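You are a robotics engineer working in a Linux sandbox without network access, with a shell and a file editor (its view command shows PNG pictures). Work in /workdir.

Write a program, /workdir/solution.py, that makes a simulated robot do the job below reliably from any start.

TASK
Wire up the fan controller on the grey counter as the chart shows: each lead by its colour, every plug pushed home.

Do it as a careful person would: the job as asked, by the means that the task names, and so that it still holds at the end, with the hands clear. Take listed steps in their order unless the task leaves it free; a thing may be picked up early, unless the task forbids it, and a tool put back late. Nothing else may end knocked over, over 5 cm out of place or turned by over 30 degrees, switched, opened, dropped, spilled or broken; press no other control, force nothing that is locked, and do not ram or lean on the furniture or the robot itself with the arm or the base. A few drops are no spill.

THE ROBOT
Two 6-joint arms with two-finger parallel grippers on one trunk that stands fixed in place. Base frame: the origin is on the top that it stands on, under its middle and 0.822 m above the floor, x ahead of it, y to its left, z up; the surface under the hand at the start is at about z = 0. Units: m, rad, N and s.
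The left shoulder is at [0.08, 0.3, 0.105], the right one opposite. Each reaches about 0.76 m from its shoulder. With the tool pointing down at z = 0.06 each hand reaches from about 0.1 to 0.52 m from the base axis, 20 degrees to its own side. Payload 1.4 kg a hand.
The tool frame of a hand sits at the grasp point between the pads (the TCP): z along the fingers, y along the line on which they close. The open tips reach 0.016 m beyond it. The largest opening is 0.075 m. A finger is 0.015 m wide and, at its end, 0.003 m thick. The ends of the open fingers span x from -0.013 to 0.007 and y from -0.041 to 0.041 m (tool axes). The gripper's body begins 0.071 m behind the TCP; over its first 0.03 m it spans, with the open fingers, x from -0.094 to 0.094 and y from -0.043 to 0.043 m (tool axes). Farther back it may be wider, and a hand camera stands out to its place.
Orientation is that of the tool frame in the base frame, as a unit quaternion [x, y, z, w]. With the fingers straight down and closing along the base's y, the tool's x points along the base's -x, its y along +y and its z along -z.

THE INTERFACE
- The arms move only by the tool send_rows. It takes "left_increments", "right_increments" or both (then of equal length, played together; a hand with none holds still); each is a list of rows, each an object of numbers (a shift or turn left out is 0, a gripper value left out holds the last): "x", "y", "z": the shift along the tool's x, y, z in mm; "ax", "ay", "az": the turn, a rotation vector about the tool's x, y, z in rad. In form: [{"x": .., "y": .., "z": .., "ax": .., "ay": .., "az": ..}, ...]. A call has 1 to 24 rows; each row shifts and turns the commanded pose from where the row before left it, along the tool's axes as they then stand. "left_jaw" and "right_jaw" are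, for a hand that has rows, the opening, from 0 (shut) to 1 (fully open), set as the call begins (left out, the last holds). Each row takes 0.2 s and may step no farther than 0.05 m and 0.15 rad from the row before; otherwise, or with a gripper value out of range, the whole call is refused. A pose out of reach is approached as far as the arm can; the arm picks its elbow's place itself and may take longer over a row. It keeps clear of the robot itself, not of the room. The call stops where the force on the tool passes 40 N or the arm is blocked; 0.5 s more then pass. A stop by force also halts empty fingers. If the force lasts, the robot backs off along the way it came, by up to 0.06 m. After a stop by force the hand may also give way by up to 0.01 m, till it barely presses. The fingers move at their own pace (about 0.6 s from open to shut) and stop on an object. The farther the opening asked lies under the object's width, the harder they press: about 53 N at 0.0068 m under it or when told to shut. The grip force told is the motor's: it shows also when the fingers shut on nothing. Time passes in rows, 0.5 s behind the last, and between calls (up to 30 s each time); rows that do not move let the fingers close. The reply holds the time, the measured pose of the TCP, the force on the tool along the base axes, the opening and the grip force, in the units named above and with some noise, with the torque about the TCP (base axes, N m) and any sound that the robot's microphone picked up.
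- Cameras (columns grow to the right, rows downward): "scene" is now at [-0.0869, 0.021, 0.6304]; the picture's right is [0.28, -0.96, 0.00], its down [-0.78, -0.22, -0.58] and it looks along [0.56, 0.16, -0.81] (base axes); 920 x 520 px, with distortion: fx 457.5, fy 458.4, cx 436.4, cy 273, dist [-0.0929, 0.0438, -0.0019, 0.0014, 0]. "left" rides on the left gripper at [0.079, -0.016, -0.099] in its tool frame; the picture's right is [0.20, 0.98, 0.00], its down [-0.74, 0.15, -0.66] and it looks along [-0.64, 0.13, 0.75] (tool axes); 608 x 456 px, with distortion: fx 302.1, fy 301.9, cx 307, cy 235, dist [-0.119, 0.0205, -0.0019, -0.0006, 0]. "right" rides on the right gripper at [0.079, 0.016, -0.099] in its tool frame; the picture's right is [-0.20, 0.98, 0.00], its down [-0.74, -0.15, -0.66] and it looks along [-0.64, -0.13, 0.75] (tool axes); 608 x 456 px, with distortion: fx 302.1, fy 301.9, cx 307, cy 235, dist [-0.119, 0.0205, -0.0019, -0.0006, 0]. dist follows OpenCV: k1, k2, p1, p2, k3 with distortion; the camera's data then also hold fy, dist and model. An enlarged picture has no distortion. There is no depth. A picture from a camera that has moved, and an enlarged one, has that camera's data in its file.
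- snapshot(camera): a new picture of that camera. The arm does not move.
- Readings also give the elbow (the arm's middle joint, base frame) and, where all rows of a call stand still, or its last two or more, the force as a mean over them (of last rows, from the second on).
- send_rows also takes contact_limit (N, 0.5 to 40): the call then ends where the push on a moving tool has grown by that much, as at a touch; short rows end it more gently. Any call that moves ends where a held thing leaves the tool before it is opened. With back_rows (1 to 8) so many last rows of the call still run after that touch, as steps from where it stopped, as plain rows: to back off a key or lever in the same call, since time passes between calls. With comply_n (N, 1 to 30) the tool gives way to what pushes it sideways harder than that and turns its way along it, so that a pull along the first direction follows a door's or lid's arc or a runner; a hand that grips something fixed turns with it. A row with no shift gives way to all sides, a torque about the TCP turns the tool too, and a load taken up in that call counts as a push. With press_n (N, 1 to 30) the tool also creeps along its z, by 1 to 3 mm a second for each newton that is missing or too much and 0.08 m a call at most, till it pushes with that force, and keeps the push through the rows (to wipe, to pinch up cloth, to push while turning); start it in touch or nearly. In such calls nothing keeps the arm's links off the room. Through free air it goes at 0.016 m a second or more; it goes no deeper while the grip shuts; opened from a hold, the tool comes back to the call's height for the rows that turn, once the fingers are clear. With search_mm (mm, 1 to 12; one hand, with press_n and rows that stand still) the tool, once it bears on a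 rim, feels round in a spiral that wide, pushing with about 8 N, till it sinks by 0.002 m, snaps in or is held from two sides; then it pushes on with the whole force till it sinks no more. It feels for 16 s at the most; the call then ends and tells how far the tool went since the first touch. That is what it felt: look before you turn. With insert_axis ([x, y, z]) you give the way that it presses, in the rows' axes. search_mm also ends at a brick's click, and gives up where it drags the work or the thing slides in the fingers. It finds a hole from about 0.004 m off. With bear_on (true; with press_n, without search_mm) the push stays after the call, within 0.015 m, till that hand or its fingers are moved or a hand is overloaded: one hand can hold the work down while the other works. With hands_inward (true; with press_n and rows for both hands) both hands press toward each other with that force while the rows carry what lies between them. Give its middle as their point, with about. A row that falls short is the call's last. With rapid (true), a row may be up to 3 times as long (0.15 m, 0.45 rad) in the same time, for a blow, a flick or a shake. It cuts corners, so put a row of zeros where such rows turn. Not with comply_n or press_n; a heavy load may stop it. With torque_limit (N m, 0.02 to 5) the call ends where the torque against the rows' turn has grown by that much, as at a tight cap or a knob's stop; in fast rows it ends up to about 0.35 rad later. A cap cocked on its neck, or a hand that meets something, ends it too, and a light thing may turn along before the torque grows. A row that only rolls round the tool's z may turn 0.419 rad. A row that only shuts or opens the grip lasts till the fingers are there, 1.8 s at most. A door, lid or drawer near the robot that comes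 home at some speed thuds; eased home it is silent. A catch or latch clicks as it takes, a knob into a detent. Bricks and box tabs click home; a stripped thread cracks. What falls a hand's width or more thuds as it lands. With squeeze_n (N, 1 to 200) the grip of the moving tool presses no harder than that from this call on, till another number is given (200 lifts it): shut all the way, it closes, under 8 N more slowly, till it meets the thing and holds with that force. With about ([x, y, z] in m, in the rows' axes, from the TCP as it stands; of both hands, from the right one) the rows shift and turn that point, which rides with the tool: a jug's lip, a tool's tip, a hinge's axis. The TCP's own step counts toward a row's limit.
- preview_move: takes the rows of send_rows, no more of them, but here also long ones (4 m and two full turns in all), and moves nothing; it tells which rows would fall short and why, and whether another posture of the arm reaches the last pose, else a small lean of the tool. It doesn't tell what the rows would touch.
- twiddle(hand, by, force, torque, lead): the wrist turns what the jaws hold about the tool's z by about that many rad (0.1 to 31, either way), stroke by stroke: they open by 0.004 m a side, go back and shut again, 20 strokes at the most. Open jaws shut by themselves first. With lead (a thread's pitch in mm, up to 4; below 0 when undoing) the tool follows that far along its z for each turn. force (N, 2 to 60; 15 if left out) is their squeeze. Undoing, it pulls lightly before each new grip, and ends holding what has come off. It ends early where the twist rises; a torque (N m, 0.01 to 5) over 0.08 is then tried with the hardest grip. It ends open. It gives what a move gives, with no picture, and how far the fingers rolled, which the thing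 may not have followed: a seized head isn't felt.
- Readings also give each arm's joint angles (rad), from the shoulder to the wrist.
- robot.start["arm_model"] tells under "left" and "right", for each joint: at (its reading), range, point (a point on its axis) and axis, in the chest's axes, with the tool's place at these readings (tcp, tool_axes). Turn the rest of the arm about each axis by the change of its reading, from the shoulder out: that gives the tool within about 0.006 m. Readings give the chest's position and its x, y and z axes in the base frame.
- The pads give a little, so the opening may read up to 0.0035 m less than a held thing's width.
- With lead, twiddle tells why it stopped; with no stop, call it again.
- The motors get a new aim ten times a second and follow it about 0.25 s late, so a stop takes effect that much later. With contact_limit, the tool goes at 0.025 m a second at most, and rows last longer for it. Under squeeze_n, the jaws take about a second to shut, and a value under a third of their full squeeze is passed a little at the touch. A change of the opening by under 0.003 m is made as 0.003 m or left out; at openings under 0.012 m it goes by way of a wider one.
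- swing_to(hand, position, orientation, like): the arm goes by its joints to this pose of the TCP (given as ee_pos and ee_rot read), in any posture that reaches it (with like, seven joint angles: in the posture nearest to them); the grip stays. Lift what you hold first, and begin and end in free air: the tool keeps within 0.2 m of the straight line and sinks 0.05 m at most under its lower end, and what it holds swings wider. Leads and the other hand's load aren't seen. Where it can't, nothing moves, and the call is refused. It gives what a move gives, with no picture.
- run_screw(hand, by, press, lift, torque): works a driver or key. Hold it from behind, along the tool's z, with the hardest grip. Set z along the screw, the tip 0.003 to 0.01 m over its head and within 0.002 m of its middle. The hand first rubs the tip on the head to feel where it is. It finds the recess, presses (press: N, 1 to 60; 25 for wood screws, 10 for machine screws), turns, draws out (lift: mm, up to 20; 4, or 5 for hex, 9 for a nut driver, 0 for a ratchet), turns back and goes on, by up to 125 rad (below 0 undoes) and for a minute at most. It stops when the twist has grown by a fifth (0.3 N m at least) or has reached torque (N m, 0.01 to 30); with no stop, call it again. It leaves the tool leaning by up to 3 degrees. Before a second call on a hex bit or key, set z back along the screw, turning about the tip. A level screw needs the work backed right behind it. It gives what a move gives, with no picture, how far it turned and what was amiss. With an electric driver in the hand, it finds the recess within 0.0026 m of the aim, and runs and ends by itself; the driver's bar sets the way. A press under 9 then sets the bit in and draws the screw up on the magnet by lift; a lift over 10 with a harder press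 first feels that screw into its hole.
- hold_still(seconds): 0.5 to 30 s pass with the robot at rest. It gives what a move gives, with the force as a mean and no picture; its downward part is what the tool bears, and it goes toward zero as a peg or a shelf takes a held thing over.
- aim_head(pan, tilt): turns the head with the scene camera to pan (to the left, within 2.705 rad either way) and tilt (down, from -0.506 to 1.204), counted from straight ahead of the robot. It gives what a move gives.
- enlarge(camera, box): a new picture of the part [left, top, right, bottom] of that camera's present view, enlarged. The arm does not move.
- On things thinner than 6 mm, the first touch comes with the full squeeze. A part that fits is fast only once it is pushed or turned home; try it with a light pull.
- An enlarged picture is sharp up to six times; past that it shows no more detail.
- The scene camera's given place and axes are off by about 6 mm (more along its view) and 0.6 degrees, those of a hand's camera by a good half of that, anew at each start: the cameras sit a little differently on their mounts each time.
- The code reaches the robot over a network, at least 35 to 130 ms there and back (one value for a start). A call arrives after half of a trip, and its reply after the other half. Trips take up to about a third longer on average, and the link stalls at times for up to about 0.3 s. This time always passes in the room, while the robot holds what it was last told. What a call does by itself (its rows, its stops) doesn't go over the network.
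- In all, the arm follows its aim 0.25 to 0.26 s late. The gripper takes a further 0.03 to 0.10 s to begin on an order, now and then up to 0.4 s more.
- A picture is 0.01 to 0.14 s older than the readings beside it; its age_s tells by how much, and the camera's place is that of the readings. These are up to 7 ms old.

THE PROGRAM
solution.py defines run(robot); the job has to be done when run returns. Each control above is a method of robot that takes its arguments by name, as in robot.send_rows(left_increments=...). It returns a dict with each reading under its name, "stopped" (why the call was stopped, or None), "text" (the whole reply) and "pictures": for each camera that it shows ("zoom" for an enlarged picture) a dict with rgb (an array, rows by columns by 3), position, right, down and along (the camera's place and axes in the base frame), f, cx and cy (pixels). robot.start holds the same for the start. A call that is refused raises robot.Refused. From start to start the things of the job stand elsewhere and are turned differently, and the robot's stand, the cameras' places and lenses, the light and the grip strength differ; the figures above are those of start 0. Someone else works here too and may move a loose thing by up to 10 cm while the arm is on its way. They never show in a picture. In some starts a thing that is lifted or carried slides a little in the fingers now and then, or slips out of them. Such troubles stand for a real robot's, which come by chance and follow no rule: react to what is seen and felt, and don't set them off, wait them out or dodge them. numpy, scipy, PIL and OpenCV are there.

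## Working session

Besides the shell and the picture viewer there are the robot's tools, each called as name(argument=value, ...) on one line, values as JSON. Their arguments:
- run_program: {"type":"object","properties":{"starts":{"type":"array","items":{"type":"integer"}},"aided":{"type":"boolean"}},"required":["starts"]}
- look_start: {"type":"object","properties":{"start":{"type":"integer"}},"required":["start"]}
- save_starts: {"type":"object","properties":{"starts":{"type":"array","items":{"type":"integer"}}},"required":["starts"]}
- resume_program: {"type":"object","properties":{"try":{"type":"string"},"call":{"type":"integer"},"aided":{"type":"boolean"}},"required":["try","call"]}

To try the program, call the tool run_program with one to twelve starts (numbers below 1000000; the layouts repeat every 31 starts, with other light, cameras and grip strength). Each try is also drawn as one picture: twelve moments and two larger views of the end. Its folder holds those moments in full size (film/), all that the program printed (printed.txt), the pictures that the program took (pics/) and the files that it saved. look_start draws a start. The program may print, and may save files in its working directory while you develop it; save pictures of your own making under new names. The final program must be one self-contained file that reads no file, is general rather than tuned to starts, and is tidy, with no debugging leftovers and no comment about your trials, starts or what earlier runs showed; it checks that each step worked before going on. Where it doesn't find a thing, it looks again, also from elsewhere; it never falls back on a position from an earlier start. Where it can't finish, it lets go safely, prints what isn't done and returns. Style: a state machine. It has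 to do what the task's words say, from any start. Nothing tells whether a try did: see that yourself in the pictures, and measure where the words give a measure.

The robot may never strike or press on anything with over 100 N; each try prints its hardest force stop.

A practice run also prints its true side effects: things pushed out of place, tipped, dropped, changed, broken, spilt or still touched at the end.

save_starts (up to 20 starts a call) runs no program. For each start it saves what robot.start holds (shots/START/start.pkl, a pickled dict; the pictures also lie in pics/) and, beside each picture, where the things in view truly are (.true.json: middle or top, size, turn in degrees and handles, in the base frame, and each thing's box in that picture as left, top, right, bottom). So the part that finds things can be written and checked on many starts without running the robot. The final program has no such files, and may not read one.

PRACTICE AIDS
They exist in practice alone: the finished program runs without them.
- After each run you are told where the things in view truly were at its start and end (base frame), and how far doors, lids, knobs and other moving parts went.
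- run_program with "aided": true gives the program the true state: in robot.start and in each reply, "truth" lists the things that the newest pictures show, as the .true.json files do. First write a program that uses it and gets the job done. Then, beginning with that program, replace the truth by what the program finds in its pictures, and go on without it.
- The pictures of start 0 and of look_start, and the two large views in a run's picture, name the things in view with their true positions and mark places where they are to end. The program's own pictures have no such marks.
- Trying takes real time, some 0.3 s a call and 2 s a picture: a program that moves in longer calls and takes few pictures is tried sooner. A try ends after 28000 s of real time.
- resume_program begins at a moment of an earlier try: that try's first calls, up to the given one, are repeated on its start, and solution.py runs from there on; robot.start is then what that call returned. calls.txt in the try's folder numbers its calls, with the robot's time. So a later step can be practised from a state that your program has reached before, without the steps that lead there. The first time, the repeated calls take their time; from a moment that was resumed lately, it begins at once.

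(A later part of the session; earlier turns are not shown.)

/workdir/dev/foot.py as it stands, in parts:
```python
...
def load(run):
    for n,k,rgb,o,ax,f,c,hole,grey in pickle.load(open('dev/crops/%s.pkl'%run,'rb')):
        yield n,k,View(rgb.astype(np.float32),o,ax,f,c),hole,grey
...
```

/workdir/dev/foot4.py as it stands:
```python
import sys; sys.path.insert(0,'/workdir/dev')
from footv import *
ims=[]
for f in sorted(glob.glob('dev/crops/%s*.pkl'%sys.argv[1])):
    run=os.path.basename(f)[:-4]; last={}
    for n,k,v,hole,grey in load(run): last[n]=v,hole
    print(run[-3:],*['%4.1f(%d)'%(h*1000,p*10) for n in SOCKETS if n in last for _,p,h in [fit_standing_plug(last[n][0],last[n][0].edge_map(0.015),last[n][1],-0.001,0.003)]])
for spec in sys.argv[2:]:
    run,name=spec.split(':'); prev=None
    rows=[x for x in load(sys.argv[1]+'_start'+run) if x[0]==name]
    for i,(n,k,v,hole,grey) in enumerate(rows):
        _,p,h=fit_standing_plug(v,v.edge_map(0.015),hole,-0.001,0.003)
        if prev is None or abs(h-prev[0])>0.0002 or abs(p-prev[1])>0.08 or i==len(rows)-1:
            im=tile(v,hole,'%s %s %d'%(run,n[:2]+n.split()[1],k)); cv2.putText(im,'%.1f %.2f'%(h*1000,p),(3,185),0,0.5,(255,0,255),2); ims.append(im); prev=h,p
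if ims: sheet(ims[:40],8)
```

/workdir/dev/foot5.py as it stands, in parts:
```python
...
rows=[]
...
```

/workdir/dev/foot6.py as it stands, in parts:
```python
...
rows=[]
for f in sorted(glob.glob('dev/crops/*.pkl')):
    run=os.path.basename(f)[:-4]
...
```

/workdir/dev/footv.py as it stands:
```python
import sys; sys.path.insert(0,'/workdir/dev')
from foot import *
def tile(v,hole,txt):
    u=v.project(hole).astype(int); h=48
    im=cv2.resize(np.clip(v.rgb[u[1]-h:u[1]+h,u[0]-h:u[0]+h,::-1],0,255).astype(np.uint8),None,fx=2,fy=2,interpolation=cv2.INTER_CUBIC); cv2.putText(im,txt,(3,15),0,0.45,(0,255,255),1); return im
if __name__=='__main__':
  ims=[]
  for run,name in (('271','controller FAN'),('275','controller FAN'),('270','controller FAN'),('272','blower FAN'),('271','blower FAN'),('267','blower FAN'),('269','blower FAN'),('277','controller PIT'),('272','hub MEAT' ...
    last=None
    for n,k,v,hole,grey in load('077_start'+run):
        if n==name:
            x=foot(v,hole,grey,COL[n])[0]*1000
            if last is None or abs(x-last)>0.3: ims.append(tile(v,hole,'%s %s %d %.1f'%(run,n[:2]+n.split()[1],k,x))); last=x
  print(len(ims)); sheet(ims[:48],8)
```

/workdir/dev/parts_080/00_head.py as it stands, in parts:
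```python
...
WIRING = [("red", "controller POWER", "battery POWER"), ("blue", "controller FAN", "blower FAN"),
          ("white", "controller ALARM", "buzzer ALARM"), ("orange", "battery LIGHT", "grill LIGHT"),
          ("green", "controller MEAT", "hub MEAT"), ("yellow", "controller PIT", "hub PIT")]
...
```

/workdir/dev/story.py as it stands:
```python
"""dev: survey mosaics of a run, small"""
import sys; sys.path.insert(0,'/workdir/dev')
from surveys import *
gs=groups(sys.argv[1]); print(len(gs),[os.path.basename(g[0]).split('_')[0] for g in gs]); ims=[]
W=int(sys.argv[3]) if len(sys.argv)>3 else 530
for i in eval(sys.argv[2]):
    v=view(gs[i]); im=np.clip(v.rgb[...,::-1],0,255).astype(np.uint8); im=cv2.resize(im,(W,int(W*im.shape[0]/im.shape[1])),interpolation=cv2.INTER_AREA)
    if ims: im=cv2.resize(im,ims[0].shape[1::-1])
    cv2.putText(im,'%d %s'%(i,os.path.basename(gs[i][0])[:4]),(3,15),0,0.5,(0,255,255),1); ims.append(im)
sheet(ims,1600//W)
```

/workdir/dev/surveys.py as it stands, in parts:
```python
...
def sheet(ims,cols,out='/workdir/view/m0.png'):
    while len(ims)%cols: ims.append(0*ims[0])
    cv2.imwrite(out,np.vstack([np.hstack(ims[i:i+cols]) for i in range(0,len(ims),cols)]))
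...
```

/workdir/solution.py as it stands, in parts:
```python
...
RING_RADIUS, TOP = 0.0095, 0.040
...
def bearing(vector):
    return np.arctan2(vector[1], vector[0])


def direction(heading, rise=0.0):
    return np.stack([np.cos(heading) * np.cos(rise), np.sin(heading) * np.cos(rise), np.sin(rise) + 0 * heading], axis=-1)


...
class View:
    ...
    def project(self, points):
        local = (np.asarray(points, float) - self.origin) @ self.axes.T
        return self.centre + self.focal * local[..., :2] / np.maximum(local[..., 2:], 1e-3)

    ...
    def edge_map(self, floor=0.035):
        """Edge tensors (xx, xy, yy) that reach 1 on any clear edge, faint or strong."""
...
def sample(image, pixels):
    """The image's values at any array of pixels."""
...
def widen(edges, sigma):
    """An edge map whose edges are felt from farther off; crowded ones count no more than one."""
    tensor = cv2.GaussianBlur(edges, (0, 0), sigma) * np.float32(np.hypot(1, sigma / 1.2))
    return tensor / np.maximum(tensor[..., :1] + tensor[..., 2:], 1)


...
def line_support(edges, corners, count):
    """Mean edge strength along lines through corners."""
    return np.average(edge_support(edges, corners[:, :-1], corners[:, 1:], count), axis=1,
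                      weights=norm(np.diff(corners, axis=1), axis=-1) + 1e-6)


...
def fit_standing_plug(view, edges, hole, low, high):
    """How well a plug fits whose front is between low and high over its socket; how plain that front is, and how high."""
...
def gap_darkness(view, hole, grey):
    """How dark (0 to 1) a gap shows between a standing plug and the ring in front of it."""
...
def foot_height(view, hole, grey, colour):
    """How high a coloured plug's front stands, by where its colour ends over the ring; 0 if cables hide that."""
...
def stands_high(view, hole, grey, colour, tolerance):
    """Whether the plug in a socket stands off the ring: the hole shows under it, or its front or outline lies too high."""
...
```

View /workdir/runs/080_start292/film.png

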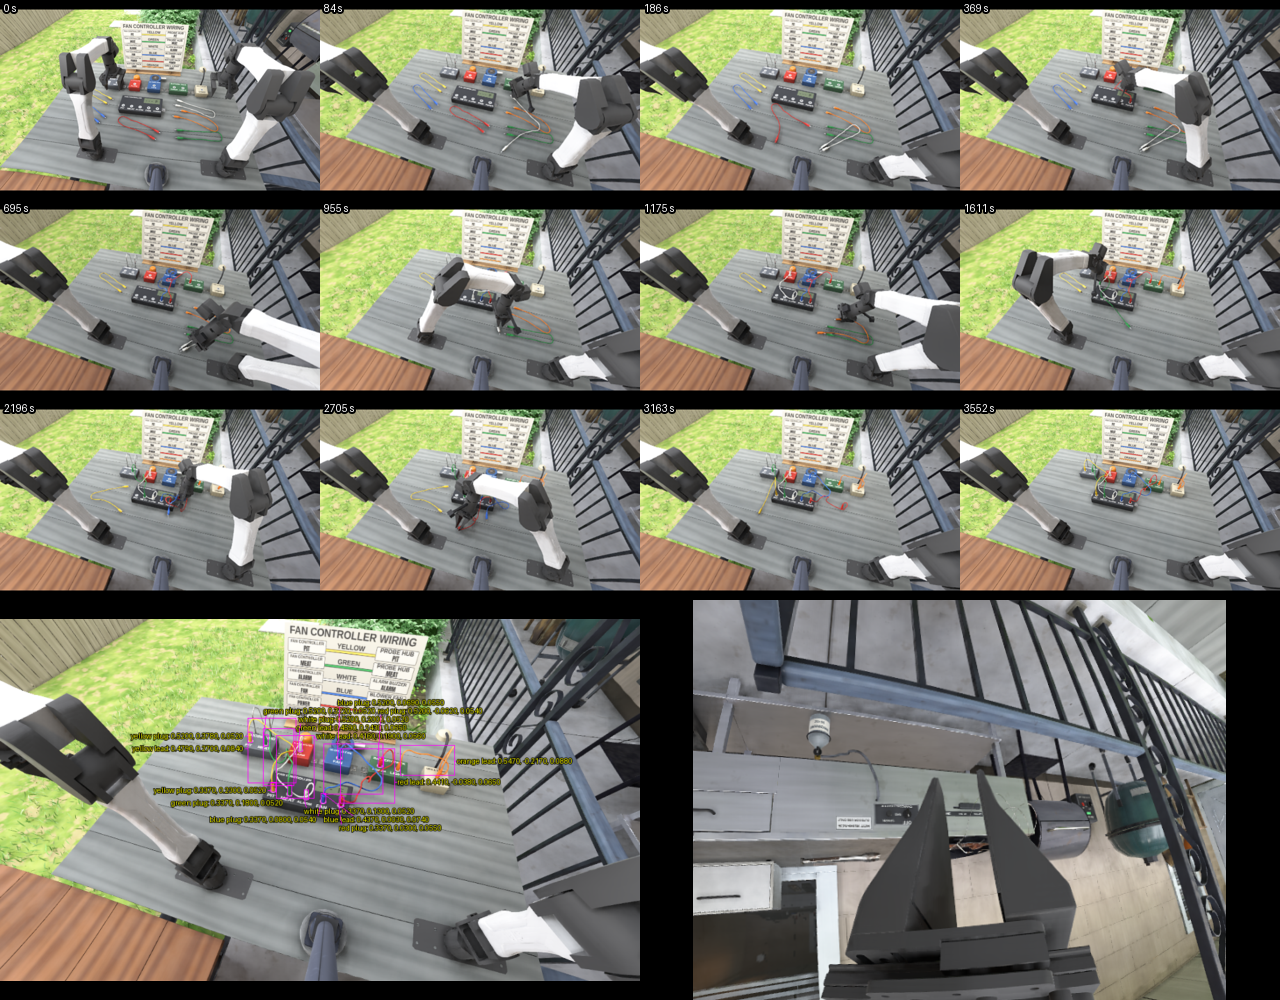

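```bash
cd /workdir && python dev/foot4.py 080_start293 >/dev/null; python dev/foot4.py 080 "293:grill LIGHT" "293:battery LIGHT" "296:battery POWER" "296:controller ALARM" "291:controller POWER" > /dev/null
```

```text
(no output)
```

View /workdir/view/m0.png

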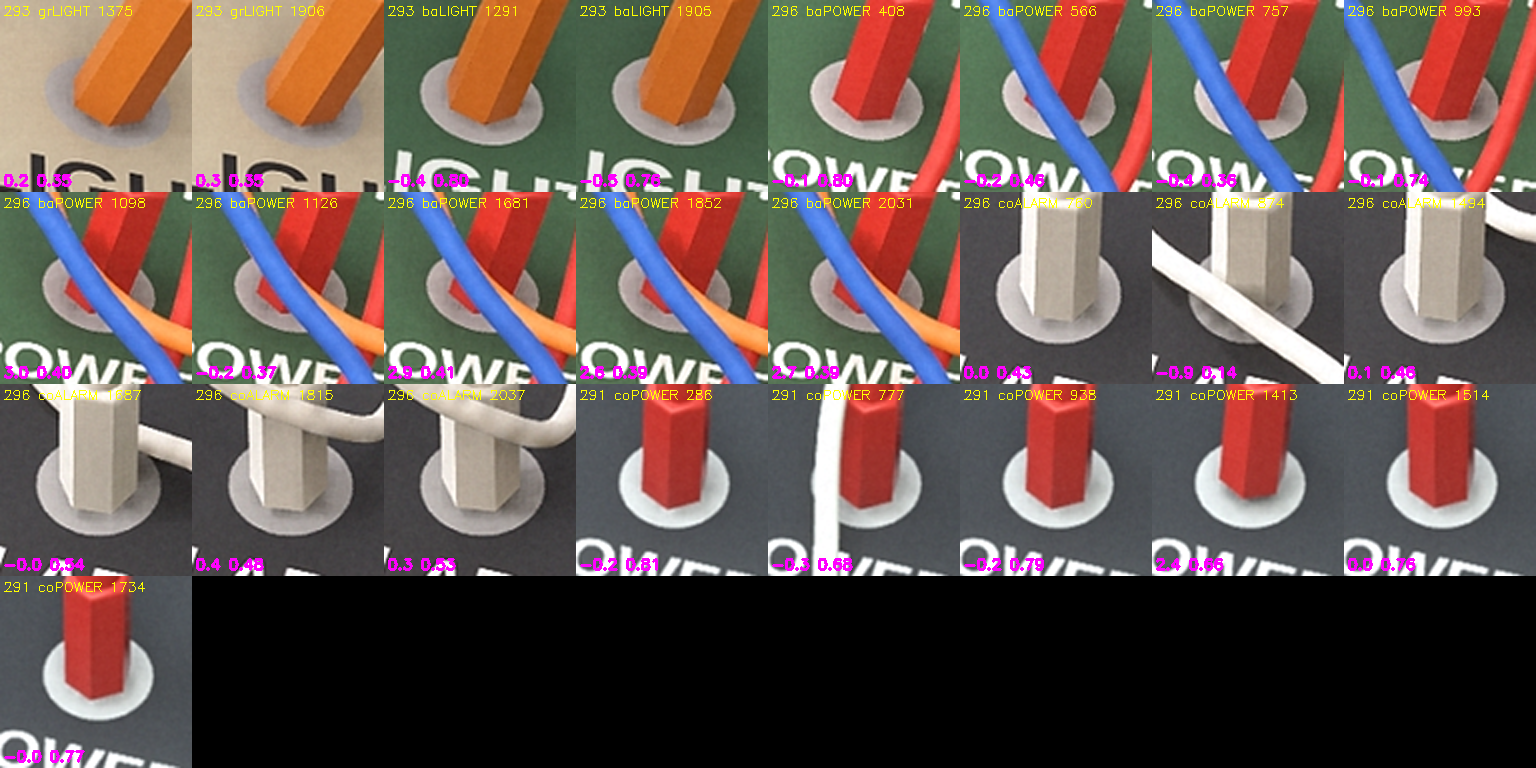

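```bash
cd /workdir && sed -n 2068,2123p solution.py; python - <<'E'
import sys; sys.path.insert(0,'/workdir/dev')
from footv import *
for run,name in (('292','blower FAN'),('292','battery POWER'),('296','controller ALARM')):
    print(run,name,[k for n,k,v,hole,grey in load('080_start'+run) if n==name])
E
python dev/story.py 080_start292 2>&1 | tail -3
```

```text
        self.counter.seated[self.socket] = self.colour
        self.seatings[self.socket] = Seating(arm, arm.place, self.stroke.axes, self.plan, self.held,
                                             (self.ring, self.ring_radius, self.level))
        self.tries.clear()
        arm.let_go()
        arm.shift(-0.08 * arm.axes[:, 2], step=0.01, contact_limit=5)
        return self.survey

    def reseat(self):
        """Takes hold of a plug that has been drawn partly out, just as the hand let go of it, to push it home again."""
        print(f"The plug in {self.socket} stands high.")
        was = self.seatings[self.socket]
        arm, self.plan, self.held = was.arm, was.plan, None
        self.reseatings[self.socket] += 1
        self.use(arm)
        self.travel(was.place - 0.06 * was.axes[:, 2], was.axes, opening=WIDE_OPENING)
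        resting = arm.force[2]
        for back in (0.045, 0.033, 0.022, 0.011, 0, 0):
            arm.steer(np.zeros(3), was.place + 0.003 * UP - back * was.axes[:, 2])
            if arm.force[2] - resting > ENTRY_FORCE:
                raise Setback("the fingers do not get down round the plug")
        arm.grip(0, squeeze_n=FIRM_GRIP)
        if not arm.holds_plug():
            raise Setback("the fingers missed the plug")
        del self.counter.seated[self.socket]
        self.held, (self.ring, self.ring_radius, self.level) = was.held, was.sighting
        self.sight_held(was.held.pose, DOUBT_TAKEN)
        self.turnings = self.stalls = self.approaches = self.jams = self.sweeps = 0
        self.stroke = Stroke(arm, self.held.tip, 0.001, PIN_LENGTH[self.colour])
        return self.push

    def recover(self):
        """Lifts the hand clear; a plug that it still holds goes back on the open counter."""
        arm, plan = self.arm, self.plan
        if not arm or arm.parked:
            return self.survey if self.counter.fixed_colours else self.prepare
        if arm.holds_plug() and not plan.rest:
            arm.grip(0, squeeze_n=FIRM_GRIP)
            arm.rise(0.04, 0.005)
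            here = Plug(arm.place * [1, 1, 0], direction(bearing(arm.axes[:, 0])))
            self.plan = self.lay_plan(here, Grip(arm.hand, 0.55), self.resting_poses(here))
            if self.plan:
                return self.lay_down
        arm.let_go()
        arm.rise(0.04)
        return self.survey

    def finish(self):
        """Leaves both hands open and clear of the work."""
        for arm in self.arms.values():
            self.park(arm)
        return None


def run(robot):
    Job(robot).run()
292 blower FAN [546, 592, 695, 735, 846, 886, 926, 1008, 1109, 1190, 1232, 1351, 1395, 1555, 1597, 2435, 2525, 2618, 2643, 2669, 2714, 2850]
292 battery POWER [391, 465, 544, 590, 693, 733, 844, 884, 924, 1006, 1107, 1188, 1230, 1349, 1393, 1553, 1595, 2853]
296 controller ALARM [760, 874, 915, 996, 1101, 1494, 1536, 1579, 1687, 1815, 1858, 1939, 2037]
    for i in eval(sys.argv[2]):
                  ~~~~~~~~^^^
IndexError: list index out of range
```

View /workdir/view/m0.png

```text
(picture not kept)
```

```bash
cd /workdir && cat > /tmp/chk.py <<'E'
import sys; sys.path.insert(0,'/workdir/dev')
from footv import *
import importlib.util
sp=importlib.util.spec_from_file_location('S','/workdir/solution.py'); S=importlib.util.module_from_spec(sp); sys.modules['S']=S; sp.loader.exec_module(S)
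ims=[]
for run,name,col,ks in (('292','blower FAN','blue',(1232,1351,1395,1555,1597)),('296','controller ALARM','white',(874,915,996,1101)),('297','battery LIGHT','orange',(1591,1753,1847)),('292','controller POWER','red',(1638,1728,1840,1893,1941,2163))):
    for n,k,v,hole,grey in load('080_start'+run):
        if n==name and k in ks:
            _,p,h=fit_standing_plug(v,v.edge_map(0.015),hole,-0.001,0.003)
            f=S.foot_height(v,hole,grey,col) if col!='white' else 0
            print(run,n,k,'fit %.1f %.2f foot %.1f'%(h*1000,p,f*1000),[bool(S.stands_high(v,hole,grey,col,t)) for t in (0.0006,0.001,0.0015)])
            ims.append(tile(v,hole,'%s %s %d'%(run,n[:2]+n.split()[1],k)))
sheet(ims,6)
E
python /tmp/chk.py; sed -n 708,742p solution.py; grep -n "stands_high\|is_high\|\.raised" solution.py; sed -n 1704,1735p solution.py
```

```text
292 blower FAN 1232 fit -0.2 0.48 foot 0.0 [False, False, False]
292 blower FAN 1351 fit -0.2 0.59 foot 0.0 [False, False, False]
292 blower FAN 1395 fit -0.2 0.59 foot 0.0 [False, False, False]
292 blower FAN 1555 fit -0.2 0.59 foot 0.0 [False, False, False]
292 blower FAN 1597 fit -0.2 0.59 foot 0.0 [True, True, True]
296 controller ALARM 874 fit -0.9 0.14 foot 0.0 [False, False, False]
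296 controller ALARM 915 fit -0.9 0.13 foot 0.0 [False, False, False]
296 controller ALARM 996 fit -0.9 0.13 foot 0.0 [False, False, False]
296 controller ALARM 1101 fit -1.0 0.14 foot 0.0 [True, True, True]
297 battery LIGHT 1591 fit 0.2 0.78 foot -0.2 [False, False, False]
297 battery LIGHT 1753 fit 0.4 0.79 foot -0.0 [False, False, False]
297 battery LIGHT 1847 fit 0.0 0.76 foot -0.2 [False, False, False]
292 controller POWER 1638 fit 0.2 0.63 foot -0.3 [False, False, False]
292 controller POWER 1728 fit 1.2 0.42 foot 0.3 [False, False, False]
292 controller POWER 1840 fit 1.2 0.51 foot 0.0 [True, True, False]
292 controller POWER 1893 fit 0.2 0.56 foot -0.4 [False, False, False]
292 controller POWER 1941 fit -0.0 0.70 foot -0.4 [False, False, False]
292 controller POWER 2163 fit -0.2 0.73 foot -0.7 [False, False, False]


def foot_height(view, hole, grey, colour):
    """How high a coloured plug's front stands, by where its colour ends over the ring; 0 if cables hide that."""
    sight, along, across = view.origin - hole, np.arange(-0.002, 0.0068, 0.0002), np.linspace(-0.004, 0.004, 17)
    toward = direction(bearing(sight))
    pixels = view.project(hole + along[:, None] * toward + across[:, None, None] * np.cross(UP, toward))
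    chromas, masks = np.ptp(sample(view.rgb / grey, pixels), axis=2), sample(view.colour_map(colour, grey, True), pixels)
    gaps = []
    for aside, chroma, mask in zip(across, chromas, masks):
        pale = chroma < chroma[:6].mean() * np.where(mask > 0.9, 0.35, 0.5)
        end = pale.argmax() if pale.any() else len(along) - 1
        if end > 6 and mask[:end - 3].min() > 0.5 and pale[end + 1:].all():
            gaps.append(np.sqrt(RADIUS ** 2 - aside ** 2) - along[end])
    return np.percentile(gaps, 25) * sight[2] / norm(sight[:2]) if len(gaps) > 3 else 0


def stands_high(view, hole, grey, colour, tolerance):
    """Whether the plug in a socket stands off the ring: the hole shows under it, or its front or outline lies too high."""
    if colour != "white" and foot_height(view, hole, grey, colour) > tolerance + 0.0002:
        return True
    edges = view.edge_map(0.015)
    _, plain, height = fit_standing_plug(view, edges, hole, -0.001, 0.003)
    if plain > 0.5 and height > tolerance or gap_darkness(view, hole, grey) > 0.38:
        return True
    front = direction(bearing(view.origin - hole) + np.linspace(-0.7, 0.7, 9))
    rim = line_support(widen(edges, 1.5), view.project(hole + RING_RADIUS * front)[None], 3)[0]
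    face = sample(view.rgb / grey, view.project(hole + np.linspace(0.0055, 0.008, 4)[:, None, None] * front[2:-2]))
    if rim < 0.4 or np.percentile(face.min(axis=2) / np.maximum(face.max(axis=2), 1e-3), 10) < 0.75:
        return False  # a cable lies across its foot
    home = fit_standing_plug(view, edges, hole, -0.001, 0.001)[0]
    high, plain, _ = fit_standing_plug(view, edges, hole, 0.002, 0.007)
    return high > home + 0.02 and plain > 0.42


725:def stands_high(view, hole, grey, colour, tolerance):
1186:        return stands_high(self.socket_view(name), self.holes[name], self.grey, self.seated[name], tolerance)
1294:        self.seatings, self.raised, self.reseatings = {}, [], dict.fromkeys(SOCKETS, 0)
1306:        missing = [socket for socket in SOCKETS if socket not in self.counter.seated or socket in self.raised]
1713:        self.raised = [name for name in counter.seated if counter.looks_raised(name, 0.0003 * (1.5 + self.reseatings[name]))]
1716:            if self.socket in self.raised and self.reseatings[self.socket] < 3:
            self.park(arm)
        counter.photograph()
        if not counter.seated and (state := self.untangle()):
            return state
        if self.clearings:
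            return self.clear_away
        for name in [name for name in counter.seated if counter.looks_empty(name)]:
            print(f"The plug in {name} has come out.")
            del counter.seated[name]
        self.raised = [name for name in counter.seated if counter.looks_raised(name, 0.0003 * (1.5 + self.reseatings[name]))]
        ends = [(colour, socket, other) for colour, *pair in WIRING for socket, other in (pair, pair[::-1])]
        for self.colour, self.socket, self.other_end in ends:
            if self.socket in self.raised and self.reseatings[self.socket] < 3:
                return self.reseat
        empty = [end for end in ends if end[1] not in counter.seated and self.attempts[end[0]] < MOST_ATTEMPTS]
        if not empty:
            return self.finish
        self.colour, self.socket, self.other_end = min(empty, key=lambda end: 2 * self.attempts[end[0]] // MOST_ATTEMPTS)
        self.attempts[self.colour] += 1
        self.grips = self.seating_grips()
        plugs = [plug for plug in self.find_plugs() if self.tries_at(plug) < 4]
        if self.other_end not in counter.seated and len(plugs) > 1 and self.attempts[self.colour] < 7:
            pair = plugs[:2]
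            if state := self.choose(self.plans, filter(self.leaves_well, pair)) or self.choose(self.spread_plans, pair):
                return state
        return self.choose(self.plans, plugs) or self.search

    def untangle(self):
        """Gets ready to hoist a lead that lies under one that is to be wired after it; else None."""
        colours = [colour for colour, *_ in WIRING]
        for index, (self.colour, self.socket, self.other_end) in reversed(list(enumerate(WIRING))):
            if self.hoistings[self.colour] < 6 and self.counter.covered(self.colour, colours[index + 1:]):
```

View /workdir/view/m0.png

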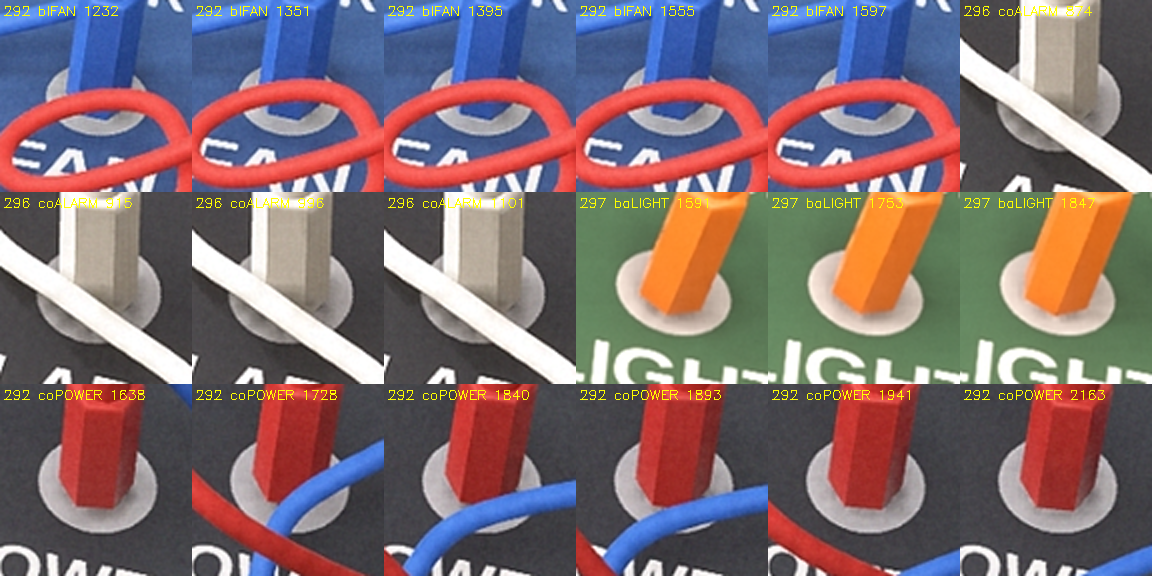

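```bash
cd /workdir && sed -n '/^def gap_darkness/,/^def foot_height/p' solution.py; ls dev/crops | wc -l; ls dev/crops | tr '\n' ' '; cat > /tmp/chk2.py <<'E'
import sys; sys.path.insert(0,'/workdir/dev')
from footv import *
for run,name,col,ks in (('292','blower FAN','blue',(1232,1351,1395,1555,1597)),('296','controller ALARM','white',(874,915,996,1101))):
    for n,k,view,hole,grey in load('080_start'+run):
        if n==name and k in ks:
            edges=view.edge_map(0.015)
            front = direction(bearing(view.origin - hole) + np.linspace(-0.7, 0.7, 9))
            rim = line_support(widen(edges, 1.5), view.project(hole + RING_RADIUS * front)[None], 3)[0]
            face = sample(view.rgb / grey, view.project(hole + np.linspace(0.0055, 0.008, 4)[:, None, None] * front[2:-2]))
            home = fit_standing_plug(view, edges, hole, -0.001, 0.001)
            high = fit_standing_plug(view, edges, hole, 0.002, 0.007)
            print(run,k,'gap %.2f rim %.2f face %.2f'%(gap_darkness(view,hole,grey),rim,np.percentile(face.min(axis=2) / np.maximum(face.max(axis=2), 1e-3), 10)),np.round(home,3),np.round(high,4))
E
python /tmp/chk2.py
```

```text
def gap_darkness(view, hole, grey):
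    """How dark (0 to 1) a gap shows between a standing plug and the ring in front of it."""
    toward, along = direction(bearing(view.origin - hole)), np.arange(-0.004, 0.0056, 0.00025)
    points = hole + along[:, None, None] * toward + np.linspace(-0.0025, 0.0025, 11)[:, None] * np.cross(UP, toward)
    value = sample(view.rgb / grey, view.project(points)).max(axis=2)
    banks = np.minimum(np.maximum.accumulate(value), np.maximum.accumulate(value[::-1])[::-1])
    return np.percentile((1 - value / np.maximum(banks, 1e-3))[along > -0.001].max(axis=0), 70)


def foot_height(view, hole, grey, colour):
29
077_start267.pkl 077_start269.pkl 077_start270.pkl 077_start271.pkl 077_start272.pkl 077_start274.pkl 077_start275.pkl 077_start276.pkl 077_start277.pkl 079_start278.pkl 079_start279.pkl 079_start280.pkl 079_start281.pkl 079_start282.pkl 079_start283.pkl 079_start284.pkl 079_start285.pkl 079_start286.pkl 079_start287.pkl 080_start288.pkl 080_start289.pkl 080_start290.pkl 080_start291.pkl 080_start292.pkl 080_start293.pkl 080_start294.pkl 080_start295.pkl 080_start296.pkl 080_start297.pkl 292 1232 gap 0.31 rim 0.67 face 0.64 [ 0.494  0.479 -0.   ] [0.3817 0.2808 0.0021]
292 1351 gap 0.35 rim 0.69 face 0.61 [ 0.493  0.589 -0.   ] [0.347  0.3261 0.004 ]
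292 1395 gap 0.36 rim 0.69 face 0.60 [ 0.5    0.591 -0.   ] [0.3522 0.3258 0.0038]
292 1555 gap 0.37 rim 0.69 face 0.61 [ 0.501  0.591 -0.   ] [0.352  0.3277 0.0038]
292 1597 gap 0.39 rim 0.69 face 0.62 [ 0.5    0.591 -0.   ] [0.3487 0.3266 0.004 ]
296 874 gap 0.36 rim 0.42 face 0.95 [ 0.434  0.133 -0.001] [0.388  0.0316 0.0021]
296 915 gap 0.38 rim 0.42 face 0.95 [ 0.436  0.133 -0.001] [0.3892 0.0354 0.0023]
296 996 gap 0.38 rim 0.43 face 0.95 [ 0.436  0.133 -0.001] [0.3894 0.0295 0.002 ]
296 1101 gap 0.38 rim 0.42 face 0.95 [ 0.433  0.137 -0.001] [0.3883 0.0319 0.002 ]
```

```bash
cd /workdir && cat > /tmp/chk3.py <<'E'
import sys; sys.path.insert(0,'/workdir/dev')
from footv import *
ims=[]; rows=[]; total=0
COL={s:c for c,*p in WIRING for s in p}
for f in sorted(glob.glob('dev/crops/*.pkl')):
    run=os.path.basename(f)[:-4]; best={}
    for n,k,view,hole,grey in load(run):
        total+=1
        g=gap_darkness(view,hole,grey)
        if g>0.3:
            key=(n,round(g*8))
            if key not in best or g>best[key][0]: best[key]=(g,n,k,view,hole,grey)
    for g,n,k,view,hole,grey in best.values():
        edges=view.edge_map(0.015)
        _,p,h=fit_standing_plug(view,edges,hole,-0.001,0.003)
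        ft=foot_height(view,hole,grey,COL[n]) if COL[n]!='white' else 0
        im=tile(view,hole,'%s %s %d'%(run[-3:],n[:2]+n.split()[1],k)); cv2.putText(im,'g%.2f h%.1f p%.2f f%.1f'%(g,h*1000,p,ft*1000),(3,185),0,0.45,(255,0,255),2)
        rows.append((g,im))
rows.sort(key=lambda r:r[0]); print(total,len(rows),np.round([r[0] for r in rows],2))
sheet([r[1] for r in rows[:48]],8)
E
time python /tmp/chk3.py
```

```text
4416 17 [0.3  0.3  0.31 0.31 0.32 0.33 0.33 0.34 0.36 0.37 0.37 0.38 0.39 0.4
 0.43 0.44 0.49]
real	0m2.925s
user	0m2.529s
sys	0m0.319s
```

View /workdir/view/m0.png

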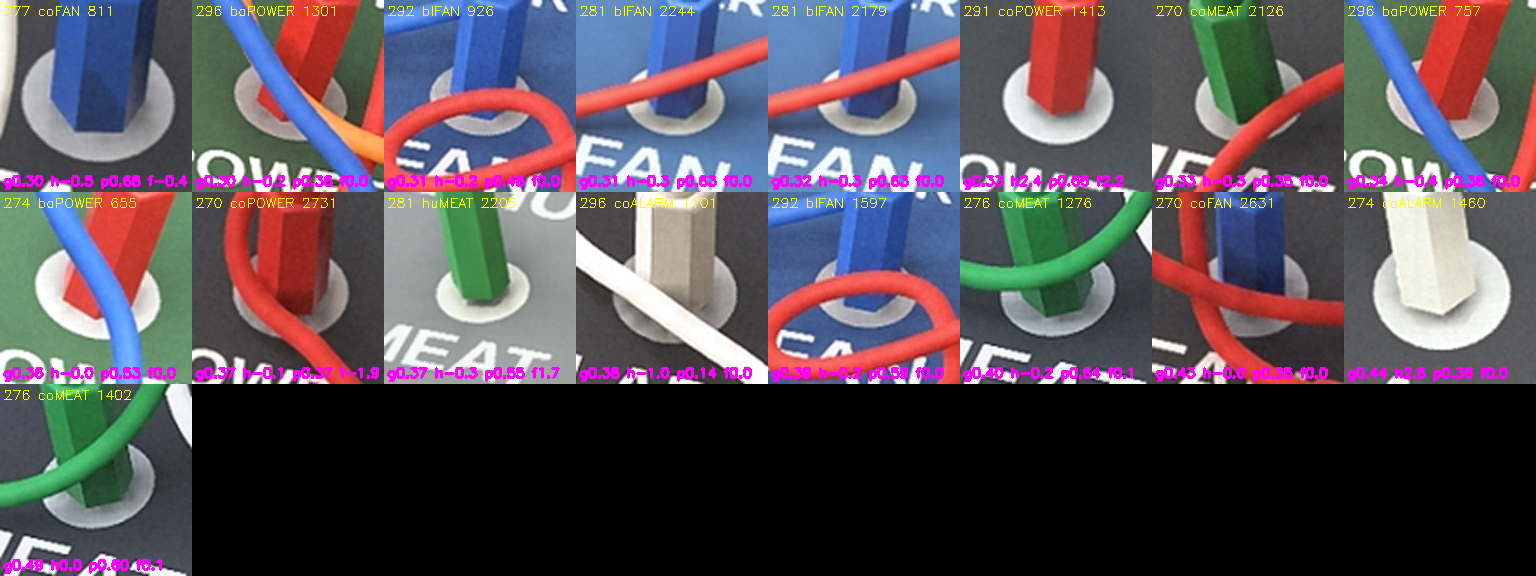

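```bash
cd /workdir && for r in 075 077 079 080; do for d in runs/${r}_start*; do echo "$(basename $d) calls $(wc -l < $d/calls.txt) pics $(ls $d/pics | grep -c png) born $(stat -c %w $d | cut -c12-19) printed $(stat -c %y $d/printed.txt | cut -c12-19) film $(stat -c %y $d/film.png | cut -c12-19)"; done; done; grep -ln "gap_darkness" dev/*.py | tr '\n' ' '; grep -n "MOST_SETBACKS" solution.py
```

```text
075_start257 calls 2159 pics 755 born 20:31:36 printed 21:10:32 film 00:00:00
075_start258 calls 1637 pics 474 born 20:31:37 printed 21:00:12 film 00:00:00
075_start259 calls 1891 pics 538 born 20:31:48 printed 21:06:45 film 00:00:00
075_start260 calls 1454 pics 416 born 20:31:26 printed 20:58:20 film 00:00:00
075_start261 calls 1644 pics 499 born 20:31:38 printed 21:01:21 film 00:00:00
075_start262 calls 1662 pics 467 born 20:31:26 printed 21:01:25 film 00:00:00
075_start263 calls 2398 pics 847 born 20:31:35 printed 21:13:25 film 00:00:00
075_start264 calls 2066 pics 631 born 20:31:48 printed 21:06:47 film 00:00:00
075_start265 calls 1714 pics 493 born 20:31:26 printed 21:01:21 film 00:00:00
075_start266 calls 1869 pics 520 born 20:31:25 printed 21:05:31 film 00:00:00
077_start267 calls 1716 pics 475 born 21:21:14 printed 21:51:59 film 00:00:00
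077_start268 calls 2879 pics 1442 born 21:21:13 printed 22:37:27 film 00:00:00
077_start269 calls 1646 pics 488 born 21:21:23 printed 21:51:52 film 00:00:00
077_start270 calls 2798 pics 739 born 21:21:22 printed 22:12:09 film 00:00:00
077_start271 calls 2686 pics 992 born 21:21:14 printed 22:08:53 film 00:00:00
077_start272 calls 1712 pics 498 born 21:21:14 printed 21:57:03 film 00:00:00
077_start274 calls 2332 pics 794 born 21:21:24 printed 22:04:20 film 00:00:00
077_start275 calls 1740 pics 507 born 21:21:34 printed 21:53:05 film 00:00:00
077_start276 calls 1659 pics 499 born 21:21:25 printed 21:52:09 film 00:00:00
077_start277 calls 1766 pics 503 born 21:21:32 printed 21:53:17 film 00:00:00
079_start278 calls 1533 pics 445 born 22:52:32 printed 23:20:30 film 00:00:00
079_start279 calls 1590 pics 455 born 22:52:32 printed 23:21:35 film 00:00:00
079_start280 calls 2258 pics 841 born 22:52:42 printed 23:29:27 film 00:00:00
079_start281 calls 2272 pics 873 born 22:52:53 printed 23:33:26 film 00:00:00
079_start282 calls 1578 pics 467 born 22:52:32 printed 23:21:10 film 00:00:00
079_start283 calls 1800 pics 498 born 22:52:32 printed 23:24:12 film 00:00:00
079_start284 calls 2224 pics 597 born 22:52:51 printed 23:30:47 film 00:00:00
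079_start285 calls 1584 pics 455 born 22:52:41 printed 23:22:06 film 00:00:00
079_start286 calls 1479 pics 431 born 22:52:42 printed 23:19:10 film 00:00:00
079_start287 calls 2016 pics 506 born 22:52:40 printed 23:27:43 film 00:00:00
080_start288 calls 2430 pics 832 born 23:48:42 printed 00:36:45 film 00:00:00
080_start289 calls 1534 pics 453 born 23:48:42 printed 00:18:39 film 00:00:00
080_start290 calls 1916 pics 547 born 23:48:54 printed 00:26:25 film 00:00:00
080_start291 calls 1670 pics 514 born 23:48:43 printed 00:23:46 film 00:00:00
080_start292 calls 2775 pics 873 born 23:48:52 printed 00:42:19 film 00:00:00
080_start293 calls 1839 pics 532 born 23:48:53 printed 00:25:54 film 00:00:00
080_start294 calls 1657 pics 464 born 23:49:05 printed 00:20:37 film 00:00:00
080_start295 calls 1726 pics 530 born 23:48:43 printed 00:22:55 film 00:00:00
080_start296 calls 1970 pics 616 born 23:49:06 printed 00:29:29 film 00:00:00
080_start297 calls 2237 pics 651 born 23:48:53 printed 00:30:53 film 00:00:00
dev/sol.py dev/sol_old.py dev/solution_075.py dev/solution_077.py dev/solution_079.py dev/solution_080.py 92:MOST_SETBACKS = 150
1300:        while state and self.setbacks < MOST_SETBACKS + 10:  # the last few are left for letting go
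1701:        if self.setbacks >= MOST_SETBACKS:
```

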